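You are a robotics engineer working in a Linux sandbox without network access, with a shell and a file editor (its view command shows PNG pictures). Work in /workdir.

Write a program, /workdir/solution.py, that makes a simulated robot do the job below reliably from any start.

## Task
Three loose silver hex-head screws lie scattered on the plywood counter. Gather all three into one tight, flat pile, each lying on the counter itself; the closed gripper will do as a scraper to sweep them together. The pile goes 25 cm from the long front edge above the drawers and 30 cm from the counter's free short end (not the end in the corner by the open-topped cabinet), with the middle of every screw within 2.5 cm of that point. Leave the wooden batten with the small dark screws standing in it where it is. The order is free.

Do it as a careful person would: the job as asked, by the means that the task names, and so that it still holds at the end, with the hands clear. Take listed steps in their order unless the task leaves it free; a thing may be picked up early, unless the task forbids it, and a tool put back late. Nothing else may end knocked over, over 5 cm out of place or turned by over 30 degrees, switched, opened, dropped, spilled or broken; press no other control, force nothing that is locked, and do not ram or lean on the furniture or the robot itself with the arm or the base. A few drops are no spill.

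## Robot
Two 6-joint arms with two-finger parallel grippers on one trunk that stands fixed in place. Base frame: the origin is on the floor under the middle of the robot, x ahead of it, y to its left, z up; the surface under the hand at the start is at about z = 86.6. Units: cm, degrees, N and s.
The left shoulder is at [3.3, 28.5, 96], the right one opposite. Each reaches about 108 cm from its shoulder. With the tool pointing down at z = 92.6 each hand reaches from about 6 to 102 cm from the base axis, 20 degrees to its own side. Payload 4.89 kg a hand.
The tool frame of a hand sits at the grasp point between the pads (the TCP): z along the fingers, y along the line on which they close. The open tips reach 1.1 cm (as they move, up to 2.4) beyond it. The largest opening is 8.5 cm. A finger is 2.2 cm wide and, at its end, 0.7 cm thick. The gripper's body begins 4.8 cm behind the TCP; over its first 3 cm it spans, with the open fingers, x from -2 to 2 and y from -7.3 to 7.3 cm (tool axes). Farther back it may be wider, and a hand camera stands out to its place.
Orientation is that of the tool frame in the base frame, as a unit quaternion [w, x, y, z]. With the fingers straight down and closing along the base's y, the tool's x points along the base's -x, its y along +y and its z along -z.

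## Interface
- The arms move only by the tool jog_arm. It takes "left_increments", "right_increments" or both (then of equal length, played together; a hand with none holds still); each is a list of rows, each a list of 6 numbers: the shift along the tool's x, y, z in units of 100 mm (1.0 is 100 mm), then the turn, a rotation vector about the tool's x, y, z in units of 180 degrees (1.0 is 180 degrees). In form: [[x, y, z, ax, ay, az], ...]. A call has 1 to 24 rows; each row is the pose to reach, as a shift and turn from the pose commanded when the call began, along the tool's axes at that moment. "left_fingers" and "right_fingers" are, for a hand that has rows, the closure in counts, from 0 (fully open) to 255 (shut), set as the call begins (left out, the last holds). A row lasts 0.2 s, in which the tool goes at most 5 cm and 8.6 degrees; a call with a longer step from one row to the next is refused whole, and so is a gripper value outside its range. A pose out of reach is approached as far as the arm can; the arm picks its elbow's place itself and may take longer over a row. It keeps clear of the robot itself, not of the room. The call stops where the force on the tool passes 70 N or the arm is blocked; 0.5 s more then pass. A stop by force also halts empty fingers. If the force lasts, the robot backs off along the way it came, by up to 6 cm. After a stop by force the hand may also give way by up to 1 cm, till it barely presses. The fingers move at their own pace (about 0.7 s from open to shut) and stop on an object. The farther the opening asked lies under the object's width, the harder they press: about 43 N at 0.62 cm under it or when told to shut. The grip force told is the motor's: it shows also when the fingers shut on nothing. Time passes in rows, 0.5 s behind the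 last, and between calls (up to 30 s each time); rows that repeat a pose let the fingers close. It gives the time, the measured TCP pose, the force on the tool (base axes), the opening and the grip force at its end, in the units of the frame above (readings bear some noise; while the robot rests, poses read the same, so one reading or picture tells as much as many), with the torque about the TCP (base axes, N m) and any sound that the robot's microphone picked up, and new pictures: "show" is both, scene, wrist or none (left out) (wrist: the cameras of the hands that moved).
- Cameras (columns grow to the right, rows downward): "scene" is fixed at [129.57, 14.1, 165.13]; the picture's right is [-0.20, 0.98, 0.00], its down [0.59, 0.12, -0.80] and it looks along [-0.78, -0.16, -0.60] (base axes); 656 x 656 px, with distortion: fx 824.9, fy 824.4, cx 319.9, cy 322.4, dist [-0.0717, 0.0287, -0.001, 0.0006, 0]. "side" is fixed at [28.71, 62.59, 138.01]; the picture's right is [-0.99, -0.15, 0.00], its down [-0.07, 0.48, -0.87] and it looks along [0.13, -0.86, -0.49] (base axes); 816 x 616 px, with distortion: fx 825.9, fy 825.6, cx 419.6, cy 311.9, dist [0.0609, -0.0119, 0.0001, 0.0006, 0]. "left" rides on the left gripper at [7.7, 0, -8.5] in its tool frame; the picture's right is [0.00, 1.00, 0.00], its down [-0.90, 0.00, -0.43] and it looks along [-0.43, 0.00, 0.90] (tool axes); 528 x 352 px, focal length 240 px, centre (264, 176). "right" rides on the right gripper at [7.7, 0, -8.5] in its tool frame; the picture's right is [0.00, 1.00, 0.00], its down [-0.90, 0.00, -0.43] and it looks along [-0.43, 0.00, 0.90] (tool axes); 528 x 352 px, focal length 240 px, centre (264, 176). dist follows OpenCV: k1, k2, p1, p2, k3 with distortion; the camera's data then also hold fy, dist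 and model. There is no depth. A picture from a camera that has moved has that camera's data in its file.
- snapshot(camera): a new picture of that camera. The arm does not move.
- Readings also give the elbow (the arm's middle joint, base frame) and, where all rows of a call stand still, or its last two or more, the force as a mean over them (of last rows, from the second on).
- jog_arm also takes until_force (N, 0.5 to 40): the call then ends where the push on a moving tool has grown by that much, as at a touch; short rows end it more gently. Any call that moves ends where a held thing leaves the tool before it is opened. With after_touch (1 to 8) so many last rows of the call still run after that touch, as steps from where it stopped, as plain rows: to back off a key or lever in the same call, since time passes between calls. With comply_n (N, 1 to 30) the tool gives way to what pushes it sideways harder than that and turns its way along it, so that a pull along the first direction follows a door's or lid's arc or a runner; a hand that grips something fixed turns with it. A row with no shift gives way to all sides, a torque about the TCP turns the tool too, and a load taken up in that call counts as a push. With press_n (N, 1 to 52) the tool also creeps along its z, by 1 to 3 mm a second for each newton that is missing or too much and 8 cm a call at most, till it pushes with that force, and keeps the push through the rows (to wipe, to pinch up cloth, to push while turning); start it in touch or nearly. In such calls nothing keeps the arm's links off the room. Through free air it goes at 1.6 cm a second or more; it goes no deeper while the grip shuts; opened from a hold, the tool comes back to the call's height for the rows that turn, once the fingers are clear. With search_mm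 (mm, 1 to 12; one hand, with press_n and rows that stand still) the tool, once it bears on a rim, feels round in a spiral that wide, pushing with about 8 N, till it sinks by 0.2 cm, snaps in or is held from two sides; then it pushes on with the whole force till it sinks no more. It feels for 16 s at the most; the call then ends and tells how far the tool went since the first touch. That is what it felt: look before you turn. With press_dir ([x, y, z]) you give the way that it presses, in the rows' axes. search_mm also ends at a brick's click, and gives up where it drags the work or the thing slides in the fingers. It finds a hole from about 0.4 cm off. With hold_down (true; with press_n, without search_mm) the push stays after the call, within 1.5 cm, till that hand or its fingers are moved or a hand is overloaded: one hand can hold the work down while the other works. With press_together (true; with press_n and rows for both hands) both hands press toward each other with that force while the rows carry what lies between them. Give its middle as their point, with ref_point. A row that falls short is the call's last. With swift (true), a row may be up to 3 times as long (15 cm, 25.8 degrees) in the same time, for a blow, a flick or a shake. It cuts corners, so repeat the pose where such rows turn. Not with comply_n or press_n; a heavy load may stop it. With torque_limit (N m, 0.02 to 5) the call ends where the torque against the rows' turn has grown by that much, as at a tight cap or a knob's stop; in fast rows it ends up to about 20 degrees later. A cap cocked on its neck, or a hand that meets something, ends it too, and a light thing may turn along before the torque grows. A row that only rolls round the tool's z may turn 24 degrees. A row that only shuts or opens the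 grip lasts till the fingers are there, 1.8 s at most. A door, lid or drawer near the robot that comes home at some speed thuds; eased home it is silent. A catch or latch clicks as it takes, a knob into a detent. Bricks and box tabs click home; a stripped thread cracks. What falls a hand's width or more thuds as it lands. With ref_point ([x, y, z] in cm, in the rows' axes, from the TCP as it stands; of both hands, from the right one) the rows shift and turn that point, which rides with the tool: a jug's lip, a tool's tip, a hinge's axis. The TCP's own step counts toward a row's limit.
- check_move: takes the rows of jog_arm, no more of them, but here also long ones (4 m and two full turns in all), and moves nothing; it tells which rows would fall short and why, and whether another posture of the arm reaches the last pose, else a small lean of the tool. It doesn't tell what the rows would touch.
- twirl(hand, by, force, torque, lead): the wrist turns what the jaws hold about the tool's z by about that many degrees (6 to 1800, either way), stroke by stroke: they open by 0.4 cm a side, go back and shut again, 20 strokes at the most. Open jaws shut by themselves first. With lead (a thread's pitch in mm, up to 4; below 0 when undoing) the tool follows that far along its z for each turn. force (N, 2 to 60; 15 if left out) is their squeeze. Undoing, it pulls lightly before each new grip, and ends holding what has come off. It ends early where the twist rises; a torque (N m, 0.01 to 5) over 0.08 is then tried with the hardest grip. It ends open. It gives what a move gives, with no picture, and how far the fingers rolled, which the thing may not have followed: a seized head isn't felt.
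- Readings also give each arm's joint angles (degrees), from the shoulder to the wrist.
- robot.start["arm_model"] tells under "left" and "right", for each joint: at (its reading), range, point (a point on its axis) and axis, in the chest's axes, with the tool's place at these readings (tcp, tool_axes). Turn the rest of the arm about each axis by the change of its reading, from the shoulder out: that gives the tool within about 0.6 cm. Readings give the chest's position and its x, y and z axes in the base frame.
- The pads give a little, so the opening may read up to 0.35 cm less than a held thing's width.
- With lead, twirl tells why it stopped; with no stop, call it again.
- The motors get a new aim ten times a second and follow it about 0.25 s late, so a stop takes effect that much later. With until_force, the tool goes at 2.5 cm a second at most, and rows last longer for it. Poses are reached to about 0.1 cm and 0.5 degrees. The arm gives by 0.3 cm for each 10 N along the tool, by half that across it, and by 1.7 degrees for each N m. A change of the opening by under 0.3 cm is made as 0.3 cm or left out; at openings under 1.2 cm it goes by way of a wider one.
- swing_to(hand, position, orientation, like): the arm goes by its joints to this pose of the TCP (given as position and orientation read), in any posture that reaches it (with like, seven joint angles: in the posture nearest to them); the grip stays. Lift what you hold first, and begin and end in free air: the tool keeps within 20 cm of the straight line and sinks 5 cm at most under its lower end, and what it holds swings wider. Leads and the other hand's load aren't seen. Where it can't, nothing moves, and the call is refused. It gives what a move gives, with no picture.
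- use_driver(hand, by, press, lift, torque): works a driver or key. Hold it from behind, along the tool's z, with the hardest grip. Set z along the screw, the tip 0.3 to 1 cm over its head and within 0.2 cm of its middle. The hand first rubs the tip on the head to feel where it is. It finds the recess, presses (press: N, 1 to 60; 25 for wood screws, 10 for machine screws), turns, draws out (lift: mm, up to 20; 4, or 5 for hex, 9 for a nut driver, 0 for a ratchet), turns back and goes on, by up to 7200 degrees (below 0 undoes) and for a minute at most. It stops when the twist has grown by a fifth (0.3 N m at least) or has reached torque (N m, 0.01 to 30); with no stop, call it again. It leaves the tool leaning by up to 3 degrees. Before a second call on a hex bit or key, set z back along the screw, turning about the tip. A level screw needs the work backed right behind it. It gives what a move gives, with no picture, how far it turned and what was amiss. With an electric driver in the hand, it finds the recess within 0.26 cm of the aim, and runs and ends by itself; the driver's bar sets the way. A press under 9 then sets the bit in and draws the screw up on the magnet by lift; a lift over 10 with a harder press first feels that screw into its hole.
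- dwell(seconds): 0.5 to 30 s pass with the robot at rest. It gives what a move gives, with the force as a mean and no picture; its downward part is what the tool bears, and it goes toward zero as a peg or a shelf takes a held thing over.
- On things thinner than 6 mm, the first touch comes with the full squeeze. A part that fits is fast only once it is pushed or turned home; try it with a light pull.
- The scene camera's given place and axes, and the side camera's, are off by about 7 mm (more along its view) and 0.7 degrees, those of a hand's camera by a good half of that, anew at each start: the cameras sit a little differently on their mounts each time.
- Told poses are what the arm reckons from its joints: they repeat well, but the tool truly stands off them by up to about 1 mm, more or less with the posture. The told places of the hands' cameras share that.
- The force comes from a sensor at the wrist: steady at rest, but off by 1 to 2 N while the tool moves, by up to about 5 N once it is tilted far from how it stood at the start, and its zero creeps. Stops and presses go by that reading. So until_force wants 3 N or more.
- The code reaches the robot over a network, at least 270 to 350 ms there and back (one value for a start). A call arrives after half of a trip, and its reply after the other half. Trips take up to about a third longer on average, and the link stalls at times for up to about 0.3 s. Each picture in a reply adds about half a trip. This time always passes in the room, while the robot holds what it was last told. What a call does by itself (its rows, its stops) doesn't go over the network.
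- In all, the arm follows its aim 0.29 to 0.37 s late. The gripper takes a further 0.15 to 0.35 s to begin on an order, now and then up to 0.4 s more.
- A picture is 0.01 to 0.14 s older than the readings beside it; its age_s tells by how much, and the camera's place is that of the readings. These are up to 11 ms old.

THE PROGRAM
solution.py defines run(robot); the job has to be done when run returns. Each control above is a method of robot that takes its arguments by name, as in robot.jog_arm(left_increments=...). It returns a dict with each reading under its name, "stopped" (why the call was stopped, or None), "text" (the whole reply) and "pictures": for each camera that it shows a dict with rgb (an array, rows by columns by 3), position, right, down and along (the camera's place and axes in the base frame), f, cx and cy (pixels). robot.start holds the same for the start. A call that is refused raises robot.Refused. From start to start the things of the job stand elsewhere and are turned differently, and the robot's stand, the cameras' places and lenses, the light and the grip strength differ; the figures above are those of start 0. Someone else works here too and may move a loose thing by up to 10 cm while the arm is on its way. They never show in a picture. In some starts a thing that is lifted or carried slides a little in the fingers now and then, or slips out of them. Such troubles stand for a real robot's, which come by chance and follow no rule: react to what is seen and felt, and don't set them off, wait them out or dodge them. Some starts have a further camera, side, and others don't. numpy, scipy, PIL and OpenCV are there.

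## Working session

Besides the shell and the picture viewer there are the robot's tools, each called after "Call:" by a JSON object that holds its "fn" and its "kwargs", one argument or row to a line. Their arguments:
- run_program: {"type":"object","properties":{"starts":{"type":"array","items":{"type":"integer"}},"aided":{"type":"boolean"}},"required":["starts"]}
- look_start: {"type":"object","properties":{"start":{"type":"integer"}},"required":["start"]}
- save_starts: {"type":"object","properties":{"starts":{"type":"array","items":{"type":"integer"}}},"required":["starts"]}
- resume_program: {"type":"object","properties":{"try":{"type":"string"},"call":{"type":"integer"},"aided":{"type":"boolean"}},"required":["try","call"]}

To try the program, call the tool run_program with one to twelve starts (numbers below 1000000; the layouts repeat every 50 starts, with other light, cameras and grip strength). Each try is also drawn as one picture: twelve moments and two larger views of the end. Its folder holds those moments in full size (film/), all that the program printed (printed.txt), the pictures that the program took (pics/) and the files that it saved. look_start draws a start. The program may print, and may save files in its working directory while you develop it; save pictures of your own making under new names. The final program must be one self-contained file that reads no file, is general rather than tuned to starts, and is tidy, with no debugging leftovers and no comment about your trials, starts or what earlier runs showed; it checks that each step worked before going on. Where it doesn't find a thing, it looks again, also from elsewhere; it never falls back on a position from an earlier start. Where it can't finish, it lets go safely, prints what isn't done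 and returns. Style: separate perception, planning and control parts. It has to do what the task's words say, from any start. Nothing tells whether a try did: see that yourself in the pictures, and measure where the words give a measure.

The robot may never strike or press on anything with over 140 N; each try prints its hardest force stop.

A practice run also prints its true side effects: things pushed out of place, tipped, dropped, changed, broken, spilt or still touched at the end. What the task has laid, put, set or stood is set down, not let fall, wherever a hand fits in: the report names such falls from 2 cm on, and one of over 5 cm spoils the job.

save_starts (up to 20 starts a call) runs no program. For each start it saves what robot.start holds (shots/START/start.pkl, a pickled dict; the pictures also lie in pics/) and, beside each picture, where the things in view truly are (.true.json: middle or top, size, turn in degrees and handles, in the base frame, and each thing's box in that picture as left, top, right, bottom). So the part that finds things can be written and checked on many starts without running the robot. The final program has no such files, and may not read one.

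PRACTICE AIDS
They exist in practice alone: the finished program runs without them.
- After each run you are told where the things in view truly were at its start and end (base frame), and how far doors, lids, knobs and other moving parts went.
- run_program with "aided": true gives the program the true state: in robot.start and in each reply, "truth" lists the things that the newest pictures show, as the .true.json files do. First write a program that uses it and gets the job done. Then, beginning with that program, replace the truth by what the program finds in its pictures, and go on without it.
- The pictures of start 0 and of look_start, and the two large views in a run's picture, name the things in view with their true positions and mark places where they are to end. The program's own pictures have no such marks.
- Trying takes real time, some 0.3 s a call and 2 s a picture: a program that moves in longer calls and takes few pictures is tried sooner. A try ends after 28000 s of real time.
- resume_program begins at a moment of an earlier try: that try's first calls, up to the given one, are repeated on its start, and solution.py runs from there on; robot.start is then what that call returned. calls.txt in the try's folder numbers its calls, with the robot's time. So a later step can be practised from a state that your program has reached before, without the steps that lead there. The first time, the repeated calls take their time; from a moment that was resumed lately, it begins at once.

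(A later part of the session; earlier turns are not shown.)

Call:
{"fn": "run_program", "kwargs": {
  "starts": [0,1,3,4],
  "aided": true
}}

```text
start 0: the program ran to its end; ended at 128 s after 65 calls; force stops 0; side effects: none; picture: runs/007_start0/film.png
truly, at the start (base frame, cm): lag screw middle [38.8, -8.6, 87.3], turned 110.0 degrees; lag screw middle [39.2, 8.4, 87.3], turned 110.0 degrees; lag screw middle [65.6, -2.9, 87.3], turned 110.0 degrees; first cleat screw middle [55.8, 16.2, 92.2], slid to 0.0 (shut 0.0, open 1.8); second cleat screw middle [55.3, 26.2, 92.2], slid to 0.0 (shut 0.0, open 1.8); cabinet cleat middle [55.0, 31.2, 88.5], turned 93.0 degrees; third cleat screw middle [54.7, 36.2, 92.2], slid to 0.0 (shut 0.0, open 1.8); fourth cleat screw middle [54.2, 46.2, 92.2], slid to 0.0 (shut 0.0, open 1.8); hammer middle [94.0, 15.0, 104.6], turned 92.0 degrees; end cabinet drawer middle [47.7, -2.0, 74.4], slid to 0.0 (shut 0.0, open 42.0)
truly, at the end (base frame, cm): lag screw middle [46.3, -11.5, 87.3], turned 135.0 degrees; lag screw middle [39.2, 8.4, 87.3], turned 110.0 degrees; lag screw middle [65.6, -2.9, 87.3], turned 110.0 degrees; end cabinet drawer middle [47.7, -2.0, 74.4], slid to 0.0 (shut 0.0, open 42.0); first cleat screw middle [55.8, 16.2, 92.2], slid to 0.0 (shut 0.0, open 1.8); fourth cleat screw middle [54.2, 46.2, 92.2], slid to 0.0 (shut 0.0, open 1.8); third cleat screw middle [54.7, 36.2, 92.2], slid to 0.0 (shut 0.0, open 1.8); second cleat screw middle [55.3, 26.2, 92.2], slid to 0.0 (shut 0.0, open 1.8); cabinet cleat middle [55.0, 31.2, 88.5], turned 93.0 degrees
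truly, parts that move: first cleat screw slides from 0 (shut) to 18 (open) mm: 0 at the start, 0 to 0 on the way, 0 at the end; second cleat screw slides from 0 (shut) to 18 (open) mm: 0 at the start, 0 to 0 on the way, 0 at the end; third cleat screw slides from 0 (shut) to 18 (open) mm: 0 at the start, 0 to 0 on the way, 0 at the end; fourth cleat screw slides from 0 (shut) to 18 (open) mm: 0 at the start, 0 to 0 on the way, 0 at the end; end cabinet drawer slides from 0 (shut) to 420 (open) mm: 0 at the start, 0 to 0 on the way, 0 at the end
(38.8, -8.6)
touch 88.96 [0.4, 0.0, 0.5]
s 0 k 0 b 0 dz 0.03 side 1 [n 1.48 s 0.14 rot 1 lag 1 tilt 15 z 88.99 F 0.5] [n 1.54 s 0.07 rot 1 lag 1 tilt 15 z 88.99 F -0.4] [n 1.49 s 0.13 rot 1 lag 1 tilt 15 z 88.99 F -0.1] after 0.0 [43.2 -6.8]
s 0.4 k 0 b 0 dz 0.03 side -1 [n 1.47 s 0.36 rot 2 lag 2 tilt 15 z 89.02 F -0.5] [n 1.51 s 0.42 rot 3 lag 3 tilt 15 z 88.97 F -0.6] [n 1.50 s 0.48 rot 2 lag 2 tilt 15 z 88.96 F 0.1] after 0.0 [38.7 -8.4]
s 0.8 k 0 b 0 dz 0.03 side 1 [n 1.48 s 0.89 rot 2 lag 2 tilt 15 z 88.98 F -0.1] [n 1.51 s 0.97 rot 2 lag 2 tilt 15 z 88.98 F 0.1] [n 1.46 s 1.00 rot 1 lag 1 tilt 15 z 89.02 F 0.0] after 0.0 [43.1 -6.6]
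s 1.2 k 0 b 0 dz 0.03 side -1 [n 1.46 s 1.24 rot 4 lag 4 tilt 15 z 88.95 F -0.2] [n 1.36 s 1.22 rot 9 lag 9 tilt 15 z 88.97 F 0.1] [n 1.55 s 1.36 rot 11 lag 11 tilt 20 z 89.03 F -0.2] after 0.1 [38.6 -7.8]
s -0.4 k 0 b 0 dz 0.03 side 1 [n 1.45 s -0.43 rot 0 lag 0 tilt 15 z 89.05 F -0.5] [n 1.45 s -0.32 rot -1 lag -1 tilt 15 z 88.97 F 2.0] [n 1.49 s -0.37 rot -4 lag -4 tilt 15 z 89.02 F -0.2] after 0.0 [43.3 -7.1]
s -0.8 k 0 b 0 dz 0.03 side 1 [n 1.43 s -0.63 rot -7 lag -7 tilt 15 z 88.98 F -0.2] [n 1.36 s -0.78 rot -12 lag -12 tilt 15 z 89.00 F 0.2] [n 1.22 s -0.88 rot -18 lag -18 tilt 15 z 89.02 F -0.5] after 0.0 [47.8 -7.3]
s 1.6 k 0 b 0 dz 0.03 side -1 [n 1.41 s 1.52 rot 6 lag 6 tilt 15 z 88.99 F -0.3] [n 1.34 s 1.45 rot 10 lag 10 tilt 15 z 89.00 F 0.2] [n 1.32 s 1.42 rot 11 lag 11 tilt 15 z 89.01 F 0.1] after 0.1 [43.4 -6.1]
s -1.2 k 0 b 0 dz 0.03 side 1 [n 1.33 s -1.18 rot -6 lag -6 tilt 15 z 89.02 F 0.1] [n 1.24 s -1.21 rot -13 lag -13 tilt 15 z 88.98 F -0.3] [n 0.84 s -1.45 rot -22 lag -22 tilt 15 z 88.97 F 0.9] after 0.0 [46.9 -8.4]
s 2.0 k 0 b 0 dz 0.03 side 1 [n 1.15 s 1.74 rot 18 lag 18 tilt 15 z 88.99 F 0.5] [n 0.46 s 1.68 rot 34 lag 34 tilt 15 z 89.00 F 0.1] [n -0.23 s 1.56 rot 52 lag 52 tilt 15 z 89.00 F 0.0] after 0.0 [ 49.2 -10.4]
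s -2.0 k 0 b 0 dz 0.03 side -1 [n 1.15 s -1.89 rot -13 lag -13 tilt 15 z 89.00 F 0.1] [n 0.62 s -1.88 rot -27 lag -27 tilt 15 z 88.95 F 0.5] [n -0.19 s -2.35 rot -39 lag -39 tilt 15 z 88.99 F 0.6] after 0.0 [ 46.3 -11.5]

start 1: the program ran to its end; ended at 121 s after 65 calls; force stops 0; side effects: none; picture: runs/007_start1/film.png
truly, at the start (base frame, cm): lag screw middle [41.9, -14.7, 87.3], turned 110.0 degrees; kitchen sub-top top [58.0, 90.0, 86.6], turned 90.0 degrees; lag screw middle [38.6, 17.9, 87.3], turned 110.0 degrees; lag screw middle [66.1, 6.2, 87.3], turned 110.0 degrees; second cleat screw middle [55.3, 35.2, 92.2], slid to 0.0 (shut 0.0, open 1.8); first cleat screw middle [55.8, 25.2, 92.2], slid to 0.0 (shut 0.0, open 1.8); third cleat screw middle [54.7, 45.2, 92.2], slid to 0.0 (shut 0.0, open 1.8); cabinet cleat middle [55.0, 40.2, 88.5], turned 93.0 degrees; fourth cleat screw middle [54.2, 55.2, 92.2], slid to 0.0 (shut 0.0, open 1.8); hammer middle [94.0, 25.0, 104.6], turned 92.0 degrees; end cabinet drawer middle [47.7, 8.0, 74.4], slid to 0.0 (shut 0.0, open 42.0)
truly, at the end (base frame, cm): lag screw middle [45.8, -13.4, 87.3], turned -48.0 degrees; kitchen sub-top top [58.0, 90.0, 86.6], turned 90.0 degrees; lag screw middle [38.6, 17.9, 87.3], turned 110.0 degrees; lag screw middle [66.1, 6.2, 87.3], turned 110.0 degrees; fourth cleat screw middle [54.2, 55.2, 92.2], slid to 0.0 (shut 0.0, open 1.8); third cleat screw middle [54.7, 45.2, 92.2], slid to 0.0 (shut 0.0, open 1.8); end cabinet drawer middle [47.7, 8.0, 74.4], slid to 0.0 (shut 0.0, open 42.0); second cleat screw middle [55.3, 35.2, 92.2], slid to 0.0 (shut 0.0, open 1.8); cabinet cleat middle [55.0, 40.2, 88.5], turned 93.0 degrees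; first cleat screw middle [55.8, 25.2, 92.2], slid to 0.0 (shut 0.0, open 1.8); knob cabinet top drawer middle [47.9, 64.0, 75.6], slid to 0.0 (shut 0.0, open 42.0)
truly, parts that move: second cleat screw slides from 0 (shut) to 18 (open) mm: 0 at the start, 0 to 0 on the way, 0 at the end; first cleat screw slides from 0 (shut) to 18 (open) mm: 0 at the start, 0 to 0 on the way, 0 at the end; third cleat screw slides from 0 (shut) to 18 (open) mm: 0 at the start, 0 to 0 on the way, 0 at the end; fourth cleat screw slides from 0 (shut) to 18 (open) mm: 0 at the start, 0 to 0 on the way, 0 at the end; end cabinet drawer slides from 0 (shut) to 420 (open) mm: 0 at the start, 0 to 0 on the way, 0 at the end; knob cabinet top drawer slides from 0 (shut) to 420 (open) mm: 0 at the start, 0 to 0 on the way, 0 at the end
(41.9, -14.7)
touch 89.0 [-0.1, -0.8, 0.4]
s 0.3 k 2 b 0 dz 0.03 side 1 [n 1.55 s 0.42 rot 4 lag 0 tilt 15 z 89.04 F 0.5] [n 1.52 s 0.40 rot 7 lag 0 tilt 15 z 89.06 F 0.9] [n 1.45 s 0.54 rot 10 lag 0 tilt 15 z 89.03 F 0.6] after 0.0 [ 46.  -12.6]
s 0.3 k -2 b 0 dz 0.03 side -1 [n 1.40 s 0.26 rot -1 lag 2 tilt 15 z 88.99 F 0.8] [n 1.43 s 0.25 rot -4 lag 2 tilt 15 z 89.01 F 0.9] [n 1.46 s 0.32 rot -6 lag 3 tilt 15 z 89.03 F 1.0] after 0.0 [ 42.1 -15.2]
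s 0.3 k 3.5 b 0 dz 0.03 side 1 [n 1.53 s 0.30 rot 7 lag 1 tilt 15 z 89.03 F 0.9] [n 1.46 s 0.41 rot 13 lag 1 tilt 15 z 89.05 F 1.0] [n 1.48 s 0.25 rot 19 lag 2 tilt 15 z 89.00 F 0.3] after 0.0 [ 45.3 -11.9]
s 0.3 k -3.5 b 0 dz 0.03 side -1 [n 1.50 s 0.35 rot -4 lag 1 tilt 15 z 88.99 F 1.0] [n 1.52 s 0.35 rot -10 lag 1 tilt 15 z 89.01 F 0.9] [n 1.50 s 0.37 rot -14 lag 2 tilt 15 z 89.09 F 0.8] after 0.0 [ 43.  -16.1]
s 0.3 k 5 b 0 dz 0.03 side 1 [n 1.57 s 0.37 rot 2 lag -6 tilt 15 z 89.01 F 0.8] [n 1.58 s 0.33 rot 6 lag -10 tilt 15 z 89.02 F 0.9] [n 1.66 s 0.28 rot 9 lag -15 tilt 15 z 89.02 F 0.6] after 0.0 [ 44.2 -11.4]
s 0.3 k -5 b 0 dz 0.03 side -1 [n 1.53 s 0.22 rot -5 lag 3 tilt 15 z 89.02 F 1.2] [n 1.51 s 0.20 rot -8 lag 8 tilt 15 z 89.04 F 1.6] [n 1.51 s 0.31 rot -11 lag 13 tilt 15 z 88.99 F 1.5] after 0.0 [ 43.8 -16.3]
s 0.9 k 5 b 0 dz 0.03 side 1 [n 1.53 s 0.93 rot 8 lag 0 tilt 15 z 89.01 F 1.1] [n 1.47 s 0.93 rot 17 lag 1 tilt 15 z 89.01 F 1.2] [n 1.42 s 1.06 rot 26 lag 2 tilt 15 z 89.06 F 0.9] after 0.0 [ 42.9 -12.1]
s -0.3 k -5 b 0 dz 0.03 side -1 [n 1.53 s -0.16 rot -7 lag 1 tilt 15 z 89.05 F 0.4] [n 1.51 s -0.24 rot -14 lag 2 tilt 15 z 89.06 F 1.0] [n 1.47 s -0.11 rot -23 lag 1 tilt 15 z 89.00 F 0.7] after 0.0 [ 45.6 -15.9]
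s 1.5 k 10 b 0 dz 0.03 side 1 [n 1.58 s 1.55 rot 15 lag -1 tilt 15 z 89.03 F 1.2] [n 1.63 s 1.64 rot 29 lag -3 tilt 15 z 88.99 F 0.7] [n 1.77 s 1.58 rot 42 lag -6 tilt 15 z 88.98 F 0.9] after 0.0 [ 42.1 -14.8]
s -1.0 k -10 b 0 dz 0.03 side -1 [n 1.56 s -0.90 rot -13 lag 3 tilt 15 z 89.03 F 0.7] [n 1.48 s -0.95 rot -30 lag 2 tilt 15 z 89.04 F 0.5] [n 1.60 s -0.93 rot -41 lag 7 tilt 15 z 89.00 F 1.1] after 0.0 [ 45.8 -13.4]

start 3: the program ran to its end; ended at 103 s after 53 calls; force stops 0; side effects: none; picture: runs/007_start3/film.png
truly, at the start (base frame, cm): lag screw middle [34.4, -15.0, 87.3], turned 110.0 degrees; lag screw middle [35.7, 4.8, 87.3], turned 110.0 degrees; lag screw middle [64.0, -3.6, 87.3], turned 110.0 degrees; first cleat screw middle [50.8, 15.6, 92.2], slid to 0.0 (shut 0.0, open 1.8); second cleat screw middle [50.3, 25.6, 92.2], slid to 0.0 (shut 0.0, open 1.8); cabinet cleat middle [50.0, 30.6, 88.5], turned 93.0 degrees; third cleat screw middle [49.7, 35.6, 92.2], slid to 0.0 (shut 0.0, open 1.8); fourth cleat screw middle [49.2, 45.6, 92.2], slid to 0.0 (shut 0.0, open 1.8); hammer middle [89.0, 15.0, 104.6], turned 92.0 degrees; end cabinet drawer middle [42.7, -2.0, 74.4], slid to 0.0 (shut 0.0, open 42.0)
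truly, at the end (base frame, cm): lag screw middle [35.7, 4.8, 87.3], turned 110.0 degrees; lag screw middle [46.6, -13.3, 87.2], turned 161.0 degrees; lag screw middle [64.0, -3.6, 87.3], turned 110.0 degrees; end cabinet drawer middle [42.7, -2.0, 74.4], slid to 0.0 (shut 0.0, open 42.0); first cleat screw middle [50.8, 15.6, 92.2], slid to 0.0 (shut 0.0, open 1.8); fourth cleat screw middle [49.2, 45.6, 92.2], slid to 0.0 (shut 0.0, open 1.8); third cleat screw middle [49.7, 35.6, 92.2], slid to 0.0 (shut 0.0, open 1.8); cabinet cleat middle [50.0, 30.6, 88.5], turned 93.0 degrees; second cleat screw middle [50.3, 25.6, 92.2], slid to 0.0 (shut 0.0, open 1.8); knob cabinet top drawer middle [42.9, 54.0, 75.6], slid to 0.0 (shut 0.0, open 42.0)
truly, parts that move: first cleat screw slides from 0 (shut) to 18 (open) mm: 0 at the start, 0 to 0 on the way, 0 at the end; second cleat screw slides from 0 (shut) to 18 (open) mm: 0 at the start, 0 to 0 on the way, 0 at the end; third cleat screw slides from 0 (shut) to 18 (open) mm: 0 at the start, 0 to 0 on the way, 0 at the end; fourth cleat screw slides from 0 (shut) to 18 (open) mm: 0 at the start, 0 to 0 on the way, 0 at the end; end cabinet drawer slides from 0 (shut) to 420 (open) mm: 0 at the start, 0 to 0 on the way, 0 at the end; knob cabinet top drawer slides from 0 (shut) to 420 (open) mm: 0 at the start, 0 to 0 on the way, 0 at the end
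(34.4, -15.0)
touch 88.99 [0.6, -0.2, 0.1]
s 0.3 k 0 b 15 dz 0.03 side 1 [n 1.56 s 0.73 rot 0 lag 0 tilt 45 z 89.02 F 0.0] [n 1.60 s 1.06 rot 0 lag 0 tilt 45 z 89.03 F -0.5] [n 1.57 s 1.42 rot 4 lag 4 tilt 75 z 88.98 F 1.8] after 0.0 [ 38.8 -13.4]
s 0.3 k 0 b -15 dz 0.03 side 1 [n 1.60 s 0.07 rot -1 lag -1 tilt 75 z 89.01 F -0.3] [n 1.56 s -0.20 rot -1 lag -1 tilt 75 z 89.05 F -0.2] [n 1.57 s -0.47 rot -2 lag -2 tilt 75 z 89.07 F 0.1] after 0.0 [ 42.9 -11.1]
s 0.3 k 0 b 25 dz 0.03 side 1 [n 1.59 s 0.85 rot -1 lag -1 tilt 75 z 89.06 F -0.2] [n 1.58 s 1.36 rot 1 lag 1 tilt 75 z 89.00 F -0.4] [n 1.43 s 1.54 rot 6 lag 6 tilt 75 z 89.00 F -0.4] after 0.0 [ 47.1 -10.1]
s 0.3 k 0 b -25 dz 0.03 side -1 [n 1.46 s -0.29 rot 1 lag 1 tilt 75 z 88.99 F -0.3] [n 1.30 s -0.69 rot -1 lag -1 tilt 75 z 88.99 F -0.4] [n 1.26 s -1.09 rot -4 lag -4 tilt 75 z 89.04 F -0.5] after 0.0 [ 43.3 -11.6]
s 0.3 k 0 b 35 dz 0.03 side 1 [n 1.60 s 1.03 rot -1 lag -1 tilt 75 z 89.08 F -0.4] [n 1.60 s 1.60 rot 1 lag 1 tilt 75 z 88.99 F 0.1] [n 1.51 s 1.55 rot 6 lag 6 tilt 75 z 89.04 F -0.9] after 0.0 [ 47.3 -10.7]
s 0.3 k 0 b -35 dz 0.03 side -1 [n 1.38 s -0.47 rot 0 lag 0 tilt 75 z 89.07 F -0.4] [n 1.28 s -1.18 rot -3 lag -3 tilt 75 z 89.02 F -0.4] [n 0.89 s -1.98 rot -12 lag -12 tilt 75 z 89.05 F -0.8] after 0.0 [ 44.5 -12.5]
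s 0.3 k 0 b 45 dz 0.03 side 1 [n 1.61 s 1.18 rot 0 lag 0 tilt 75 z 89.04 F -0.2] [n 1.51 s 1.56 rot 3 lag 3 tilt 75 z 89.06 F -0.7] [n 1.44 s 1.52 rot 8 lag 8 tilt 75 z 89.02 F 0.2] after 0.0 [ 48.1 -11.2]
s 0.3 k 0 b -45 dz 0.03 side -1 [n 1.32 s -0.61 rot -1 lag -1 tilt 75 z 89.06 F -0.1] [n 1.13 s -1.70 rot -5 lag -5 tilt 75 z 89.07 F -0.7] [n 0.66 s -2.65 rot -13 lag -13 tilt 75 z 88.99 F -0.1] after 0.0 [ 46.6 -13.3]

start 4: the program ran to its end; ended at 99 s after 53 calls; force stops 0; side effects: none; picture: runs/007_start4/film.png
truly, at the start (base frame, cm): lag screw middle [37.5, 0.7, 87.3], turned 110.0 degrees; kitchen sub-top top [58.0, 90.0, 86.6], turned 90.0 degrees; lag screw middle [33.5, 13.9, 87.3], turned 110.0 degrees; lag screw middle [69.3, 7.1, 87.3], turned 110.0 degrees; second cleat screw middle [55.3, 35.0, 92.2], slid to 0.0 (shut 0.0, open 1.8); first cleat screw middle [55.8, 25.0, 92.2], slid to 0.0 (shut 0.0, open 1.8); third cleat screw middle [54.7, 45.0, 92.2], slid to 0.0 (shut 0.0, open 1.8); cabinet cleat middle [55.0, 40.0, 88.5], turned 93.0 degrees; hammer middle [94.0, 25.0, 104.6], turned 92.0 degrees; fourth cleat screw middle [54.2, 55.0, 92.2], slid to 0.0 (shut 0.0, open 1.8); carpenter pencil middle [93.9, 56.0, 103.3], turned 98.0 degrees; end cabinet drawer middle [47.7, 8.0, 74.4], slid to 0.0 (shut 0.0, open 42.0)
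truly, at the end (base frame, cm): lag screw middle [46.9, 3.7, 87.3], turned 99.0 degrees; kitchen sub-top top [58.0, 90.0, 86.6], turned 90.0 degrees; lag screw middle [33.5, 13.9, 87.3], turned 110.0 degrees; lag screw middle [69.3, 7.1, 87.3], turned 110.0 degrees; end cabinet drawer middle [47.7, 8.0, 74.4], slid to 0.0 (shut 0.0, open 42.0); first cleat screw middle [55.8, 25.0, 92.2], slid to 0.0 (shut 0.0, open 1.8); fourth cleat screw middle [54.2, 55.0, 92.2], slid to 0.0 (shut 0.0, open 1.8); third cleat screw middle [54.7, 45.0, 92.2], slid to 0.0 (shut 0.0, open 1.8); second cleat screw middle [55.3, 35.0, 92.2], slid to 0.0 (shut 0.0, open 1.8); cabinet cleat middle [55.0, 40.0, 88.5], turned 93.0 degrees; knob cabinet top drawer middle [47.9, 64.0, 75.6], slid to 0.0 (shut 0.0, open 42.0)
truly, parts that move: second cleat screw slides from 0 (shut) to 18 (open) mm: 0 at the start, 0 to 0 on the way, 0 at the end; first cleat screw slides from 0 (shut) to 18 (open) mm: 0 at the start, 0 to 0 on the way, 0 at the end; third cleat screw slides from 0 (shut) to 18 (open) mm: 0 at the start, 0 to 0 on the way, 0 at the end; fourth cleat screw slides from 0 (shut) to 18 (open) mm: 0 at the start, 0 to 0 on the way, 0 at the end; end cabinet drawer slides from 0 (shut) to 420 (open) mm: 0 at the start, 0 to 0 on the way, 0 at the end; knob cabinet top drawer slides from 0 (shut) to 420 (open) mm: 0 at the start, 0 to 0 on the way, 0 at the end
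(37.5, 0.7)
touch 88.98 [0.4, -0.2, 0.9]
s 0.3 k 0 b 0 dz -0.1 side 1 [n 1.54 s 0.39 rot 0 lag 0 tilt 45 z 88.95 F 3.6] [n 1.51 s 0.38 rot 0 lag 0 tilt 45 z 88.96 F 5.8] [n 1.58 s 0.49 rot 0 lag 0 tilt 45 z 88.94 F 9.0] after 0.0 [41.9  2.5]
s 0.3 k 0 b 0 dz -0.05 side -1 [n 1.47 s 0.22 rot 3 lag 3 tilt 45 z 88.96 F 2.5] [n 1.42 s 0.29 rot 3 lag 3 tilt 45 z 88.95 F 2.4] [n 1.43 s 0.32 rot 4 lag 4 tilt 45 z 88.96 F 5.3] after 0.0 [37.5  1.1]
s 0.3 k 0 b 0 dz 0.0 side 1 [n 1.54 s 0.36 rot 0 lag 0 tilt 45 z 88.96 F 0.9] [n 1.46 s 0.37 rot -1 lag -1 tilt 45 z 89.00 F 0.2] [n 1.54 s 0.41 rot 0 lag 0 tilt 45 z 88.97 F 0.5] after 0.0 [42.1  2.5]
s 0.3 k 0 b 0 dz 0.05 side -1 [n 1.40 s 0.30 rot 4 lag 4 tilt 45 z 88.98 F 0.1] [n 1.36 s 0.32 rot 3 lag 3 tilt 45 z 89.01 F 0.3] [n 1.44 s 0.45 rot 4 lag 4 tilt 45 z 89.05 F 0.5] after 0.0 [37.6  1.4]
s 0.3 k 0 b 0 dz 0.1 side 1 [n 1.44 s 0.33 rot 1 lag 1 tilt 45 z 89.09 F 0.0] [n 1.53 s 0.41 rot 0 lag 0 tilt 45 z 89.05 F 0.1] [n 1.51 s 0.56 rot 0 lag 0 tilt 45 z 89.13 F 0.2] after 0.0 [42.2  2.6]
s 0.3 k 0 b 0 dz 0.15 side -1 [n 1.34 s 0.38 rot 3 lag 3 tilt 45 z 89.15 F 0.6] [n 1.34 s 0.34 rot 4 lag 4 tilt 45 z 89.15 F 0.0] [n 1.31 s 0.49 rot 4 lag 4 tilt 45 z 89.13 F 0.0] after 0.0 [37.7  1.9]
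s 0.3 k 0 b 0 dz 0.2 side 1 [n 1.37 s 0.33 rot 0 lag 0 tilt 45 z 89.22 F 0.3] [n 1.49 s 0.50 rot 0 lag 0 tilt 45 z 89.13 F 0.0] [n 1.35 s 0.58 rot 1 lag 1 tilt 45 z 89.24 F 0.4] after 0.0 [42.2  2.8]
s 0.3 k 0 b 0 dz 0.1 side 1 [n 1.48 s 0.33 rot 0 lag 0 tilt 45 z 89.10 F 0.0] [n 1.43 s 0.44 rot 0 lag 0 tilt 45 z 89.10 F 0.3] [n 1.51 s 0.43 rot 0 lag 0 tilt 45 z 89.02 F 0.1] after 0.0 [46.9  3.7]
```

```bash
cd /workdir; for d in $(ls -d runs/* | tail -4); do echo $d; cat $d/printed.txt; done
```

```text
runs/007_start0
(38.8, -8.6)
touch 88.96 [0.4, 0.0, 0.5]
s 0 k 0 b 0 dz 0.03 side 1 [n 1.48 s 0.14 rot 1 lag 1 tilt 15 z 88.99 F 0.5] [n 1.54 s 0.07 rot 1 lag 1 tilt 15 z 88.99 F -0.4] [n 1.49 s 0.13 rot 1 lag 1 tilt 15 z 88.99 F -0.1] after 0.0 [43.2 -6.8]
s 0.4 k 0 b 0 dz 0.03 side -1 [n 1.47 s 0.36 rot 2 lag 2 tilt 15 z 89.02 F -0.5] [n 1.51 s 0.42 rot 3 lag 3 tilt 15 z 88.97 F -0.6] [n 1.50 s 0.48 rot 2 lag 2 tilt 15 z 88.96 F 0.1] after 0.0 [38.7 -8.4]
s 0.8 k 0 b 0 dz 0.03 side 1 [n 1.48 s 0.89 rot 2 lag 2 tilt 15 z 88.98 F -0.1] [n 1.51 s 0.97 rot 2 lag 2 tilt 15 z 88.98 F 0.1] [n 1.46 s 1.00 rot 1 lag 1 tilt 15 z 89.02 F 0.0] after 0.0 [43.1 -6.6]
s 1.2 k 0 b 0 dz 0.03 side -1 [n 1.46 s 1.24 rot 4 lag 4 tilt 15 z 88.95 F -0.2] [n 1.36 s 1.22 rot 9 lag 9 tilt 15 z 88.97 F 0.1] [n 1.55 s 1.36 rot 11 lag 11 tilt 20 z 89.03 F -0.2] after 0.1 [38.6 -7.8]
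s -0.4 k 0 b 0 dz 0.03 side 1 [n 1.45 s -0.43 rot 0 lag 0 tilt 15 z 89.05 F -0.5] [n 1.45 s -0.32 rot -1 lag -1 tilt 15 z 88.97 F 2.0] [n 1.49 s -0.37 rot -4 lag -4 tilt 15 z 89.02 F -0.2] after 0.0 [43.3 -7.1]
s -0.8 k 0 b 0 dz 0.03 side 1 [n 1.43 s -0.63 rot -7 lag -7 tilt 15 z 88.98 F -0.2] [n 1.36 s -0.78 rot -12 lag -12 tilt 15 z 89.00 F 0.2] [n 1.22 s -0.88 rot -18 lag -18 tilt 15 z 89.02 F -0.5] after 0.0 [47.8 -7.3]
s 1.6 k 0 b 0 dz 0.03 side -1 [n 1.41 s 1.52 rot 6 lag 6 tilt 15 z 88.99 F -0.3] [n 1.34 s 1.45 rot 10 lag 10 tilt 15 z 89.00 F 0.2] [n 1.32 s 1.42 rot 11 lag 11 tilt 15 z 89.01 F 0.1] after 0.1 [43.4 -6.1]
s -1.2 k 0 b 0 dz 0.03 side 1 [n 1.33 s -1.18 rot -6 lag -6 tilt 15 z 89.02 F 0.1] [n 1.24 s -1.21 rot -13 lag -13 tilt 15 z 88.98 F -0.3] [n 0.84 s -1.45 rot -22 lag -22 tilt 15 z 88.97 F 0.9] after 0.0 [46.9 -8.4]
s 2.0 k 0 b 0 dz 0.03 side 1 [n 1.15 s 1.74 rot 18 lag 18 tilt 15 z 88.99 F 0.5] [n 0.46 s 1.68 rot 34 lag 34 tilt 15 z 89.00 F 0.1] [n -0.23 s 1.56 rot 52 lag 52 tilt 15 z 89.00 F 0.0] after 0.0 [ 49.2 -10.4]
s -2.0 k 0 b 0 dz 0.03 side -1 [n 1.15 s -1.89 rot -13 lag -13 tilt 15 z 89.00 F 0.1] [n 0.62 s -1.88 rot -27 lag -27 tilt 15 z 88.95 F 0.5] [n -0.19 s -2.35 rot -39 lag -39 tilt 15 z 88.99 F 0.6] after 0.0 [ 46.3 -11.5]
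runs/007_start1
(41.9, -14.7)
touch 89.0 [-0.1, -0.8, 0.4]
s 0.3 k 2 b 0 dz 0.03 side 1 [n 1.55 s 0.42 rot 4 lag 0 tilt 15 z 89.04 F 0.5] [n 1.52 s 0.40 rot 7 lag 0 tilt 15 z 89.06 F 0.9] [n 1.45 s 0.54 rot 10 lag 0 tilt 15 z 89.03 F 0.6] after 0.0 [ 46.  -12.6]
s 0.3 k -2 b 0 dz 0.03 side -1 [n 1.40 s 0.26 rot -1 lag 2 tilt 15 z 88.99 F 0.8] [n 1.43 s 0.25 rot -4 lag 2 tilt 15 z 89.01 F 0.9] [n 1.46 s 0.32 rot -6 lag 3 tilt 15 z 89.03 F 1.0] after 0.0 [ 42.1 -15.2]
s 0.3 k 3.5 b 0 dz 0.03 side 1 [n 1.53 s 0.30 rot 7 lag 1 tilt 15 z 89.03 F 0.9] [n 1.46 s 0.41 rot 13 lag 1 tilt 15 z 89.05 F 1.0] [n 1.48 s 0.25 rot 19 lag 2 tilt 15 z 89.00 F 0.3] after 0.0 [ 45.3 -11.9]
s 0.3 k -3.5 b 0 dz 0.03 side -1 [n 1.50 s 0.35 rot -4 lag 1 tilt 15 z 88.99 F 1.0] [n 1.52 s 0.35 rot -10 lag 1 tilt 15 z 89.01 F 0.9] [n 1.50 s 0.37 rot -14 lag 2 tilt 15 z 89.09 F 0.8] after 0.0 [ 43.  -16.1]
s 0.3 k 5 b 0 dz 0.03 side 1 [n 1.57 s 0.37 rot 2 lag -6 tilt 15 z 89.01 F 0.8] [n 1.58 s 0.33 rot 6 lag -10 tilt 15 z 89.02 F 0.9] [n 1.66 s 0.28 rot 9 lag -15 tilt 15 z 89.02 F 0.6] after 0.0 [ 44.2 -11.4]
s 0.3 k -5 b 0 dz 0.03 side -1 [n 1.53 s 0.22 rot -5 lag 3 tilt 15 z 89.02 F 1.2] [n 1.51 s 0.20 rot -8 lag 8 tilt 15 z 89.04 F 1.6] [n 1.51 s 0.31 rot -11 lag 13 tilt 15 z 88.99 F 1.5] after 0.0 [ 43.8 -16.3]
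s 0.9 k 5 b 0 dz 0.03 side 1 [n 1.53 s 0.93 rot 8 lag 0 tilt 15 z 89.01 F 1.1] [n 1.47 s 0.93 rot 17 lag 1 tilt 15 z 89.01 F 1.2] [n 1.42 s 1.06 rot 26 lag 2 tilt 15 z 89.06 F 0.9] after 0.0 [ 42.9 -12.1]
s -0.3 k -5 b 0 dz 0.03 side -1 [n 1.53 s -0.16 rot -7 lag 1 tilt 15 z 89.05 F 0.4] [n 1.51 s -0.24 rot -14 lag 2 tilt 15 z 89.06 F 1.0] [n 1.47 s -0.11 rot -23 lag 1 tilt 15 z 89.00 F 0.7] after 0.0 [ 45.6 -15.9]
s 1.5 k 10 b 0 dz 0.03 side 1 [n 1.58 s 1.55 rot 15 lag -1 tilt 15 z 89.03 F 1.2] [n 1.63 s 1.64 rot 29 lag -3 tilt 15 z 88.99 F 0.7] [n 1.77 s 1.58 rot 42 lag -6 tilt 15 z 88.98 F 0.9] after 0.0 [ 42.1 -14.8]
s -1.0 k -10 b 0 dz 0.03 side -1 [n 1.56 s -0.90 rot -13 lag 3 tilt 15 z 89.03 F 0.7] [n 1.48 s -0.95 rot -30 lag 2 tilt 15 z 89.04 F 0.5] [n 1.60 s -0.93 rot -41 lag 7 tilt 15 z 89.00 F 1.1] after 0.0 [ 45.8 -13.4]
runs/007_start3
(34.4, -15.0)
touch 88.99 [0.6, -0.2, 0.1]
s 0.3 k 0 b 15 dz 0.03 side 1 [n 1.56 s 0.73 rot 0 lag 0 tilt 45 z 89.02 F 0.0] [n 1.60 s 1.06 rot 0 lag 0 tilt 45 z 89.03 F -0.5] [n 1.57 s 1.42 rot 4 lag 4 tilt 75 z 88.98 F 1.8] after 0.0 [ 38.8 -13.4]
s 0.3 k 0 b -15 dz 0.03 side 1 [n 1.60 s 0.07 rot -1 lag -1 tilt 75 z 89.01 F -0.3] [n 1.56 s -0.20 rot -1 lag -1 tilt 75 z 89.05 F -0.2] [n 1.57 s -0.47 rot -2 lag -2 tilt 75 z 89.07 F 0.1] after 0.0 [ 42.9 -11.1]
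s 0.3 k 0 b 25 dz 0.03 side 1 [n 1.59 s 0.85 rot -1 lag -1 tilt 75 z 89.06 F -0.2] [n 1.58 s 1.36 rot 1 lag 1 tilt 75 z 89.00 F -0.4] [n 1.43 s 1.54 rot 6 lag 6 tilt 75 z 89.00 F -0.4] after 0.0 [ 47.1 -10.1]
s 0.3 k 0 b -25 dz 0.03 side -1 [n 1.46 s -0.29 rot 1 lag 1 tilt 75 z 88.99 F -0.3] [n 1.30 s -0.69 rot -1 lag -1 tilt 75 z 88.99 F -0.4] [n 1.26 s -1.09 rot -4 lag -4 tilt 75 z 89.04 F -0.5] after 0.0 [ 43.3 -11.6]
s 0.3 k 0 b 35 dz 0.03 side 1 [n 1.60 s 1.03 rot -1 lag -1 tilt 75 z 89.08 F -0.4] [n 1.60 s 1.60 rot 1 lag 1 tilt 75 z 88.99 F 0.1] [n 1.51 s 1.55 rot 6 lag 6 tilt 75 z 89.04 F -0.9] after 0.0 [ 47.3 -10.7]
s 0.3 k 0 b -35 dz 0.03 side -1 [n 1.38 s -0.47 rot 0 lag 0 tilt 75 z 89.07 F -0.4] [n 1.28 s -1.18 rot -3 lag -3 tilt 75 z 89.02 F -0.4] [n 0.89 s -1.98 rot -12 lag -12 tilt 75 z 89.05 F -0.8] after 0.0 [ 44.5 -12.5]
s 0.3 k 0 b 45 dz 0.03 side 1 [n 1.61 s 1.18 rot 0 lag 0 tilt 75 z 89.04 F -0.2] [n 1.51 s 1.56 rot 3 lag 3 tilt 75 z 89.06 F -0.7] [n 1.44 s 1.52 rot 8 lag 8 tilt 75 z 89.02 F 0.2] after 0.0 [ 48.1 -11.2]
s 0.3 k 0 b -45 dz 0.03 side -1 [n 1.32 s -0.61 rot -1 lag -1 tilt 75 z 89.06 F -0.1] [n 1.13 s -1.70 rot -5 lag -5 tilt 75 z 89.07 F -0.7] [n 0.66 s -2.65 rot -13 lag -13 tilt 75 z 88.99 F -0.1] after 0.0 [ 46.6 -13.3]
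runs/007_start4
(37.5, 0.7)
touch 88.98 [0.4, -0.2, 0.9]
s 0.3 k 0 b 0 dz -0.1 side 1 [n 1.54 s 0.39 rot 0 lag 0 tilt 45 z 88.95 F 3.6] [n 1.51 s 0.38 rot 0 lag 0 tilt 45 z 88.96 F 5.8] [n 1.58 s 0.49 rot 0 lag 0 tilt 45 z 88.94 F 9.0] after 0.0 [41.9  2.5]
s 0.3 k 0 b 0 dz -0.05 side -1 [n 1.47 s 0.22 rot 3 lag 3 tilt 45 z 88.96 F 2.5] [n 1.42 s 0.29 rot 3 lag 3 tilt 45 z 88.95 F 2.4] [n 1.43 s 0.32 rot 4 lag 4 tilt 45 z 88.96 F 5.3] after 0.0 [37.5  1.1]
s 0.3 k 0 b 0 dz 0.0 side 1 [n 1.54 s 0.36 rot 0 lag 0 tilt 45 z 88.96 F 0.9] [n 1.46 s 0.37 rot -1 lag -1 tilt 45 z 89.00 F 0.2] [n 1.54 s 0.41 rot 0 lag 0 tilt 45 z 88.97 F 0.5] after 0.0 [42.1  2.5]
s 0.3 k 0 b 0 dz 0.05 side -1 [n 1.40 s 0.30 rot 4 lag 4 tilt 45 z 88.98 F 0.1] [n 1.36 s 0.32 rot 3 lag 3 tilt 45 z 89.01 F 0.3] [n 1.44 s 0.45 rot 4 lag 4 tilt 45 z 89.05 F 0.5] after 0.0 [37.6  1.4]
s 0.3 k 0 b 0 dz 0.1 side 1 [n 1.44 s 0.33 rot 1 lag 1 tilt 45 z 89.09 F 0.0] [n 1.53 s 0.41 rot 0 lag 0 tilt 45 z 89.05 F 0.1] [n 1.51 s 0.56 rot 0 lag 0 tilt 45 z 89.13 F 0.2] after 0.0 [42.2  2.6]
s 0.3 k 0 b 0 dz 0.15 side -1 [n 1.34 s 0.38 rot 3 lag 3 tilt 45 z 89.15 F 0.6] [n 1.34 s 0.34 rot 4 lag 4 tilt 45 z 89.15 F 0.0] [n 1.31 s 0.49 rot 4 lag 4 tilt 45 z 89.13 F 0.0] after 0.0 [37.7  1.9]
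s 0.3 k 0 b 0 dz 0.2 side 1 [n 1.37 s 0.33 rot 0 lag 0 tilt 45 z 89.22 F 0.3] [n 1.49 s 0.50 rot 0 lag 0 tilt 45 z 89.13 F 0.0] [n 1.35 s 0.58 rot 1 lag 1 tilt 45 z 89.24 F 0.4] after 0.0 [42.2  2.8]
s 0.3 k 0 b 0 dz 0.1 side 1 [n 1.48 s 0.33 rot 0 lag 0 tilt 45 z 89.10 F 0.0] [n 1.43 s 0.44 rot 0 lag 0 tilt 45 z 89.10 F 0.3] [n 1.51 s 0.43 rot 0 lag 0 tilt 45 z 89.02 F 0.1] after 0.0 [46.9  3.7]
```

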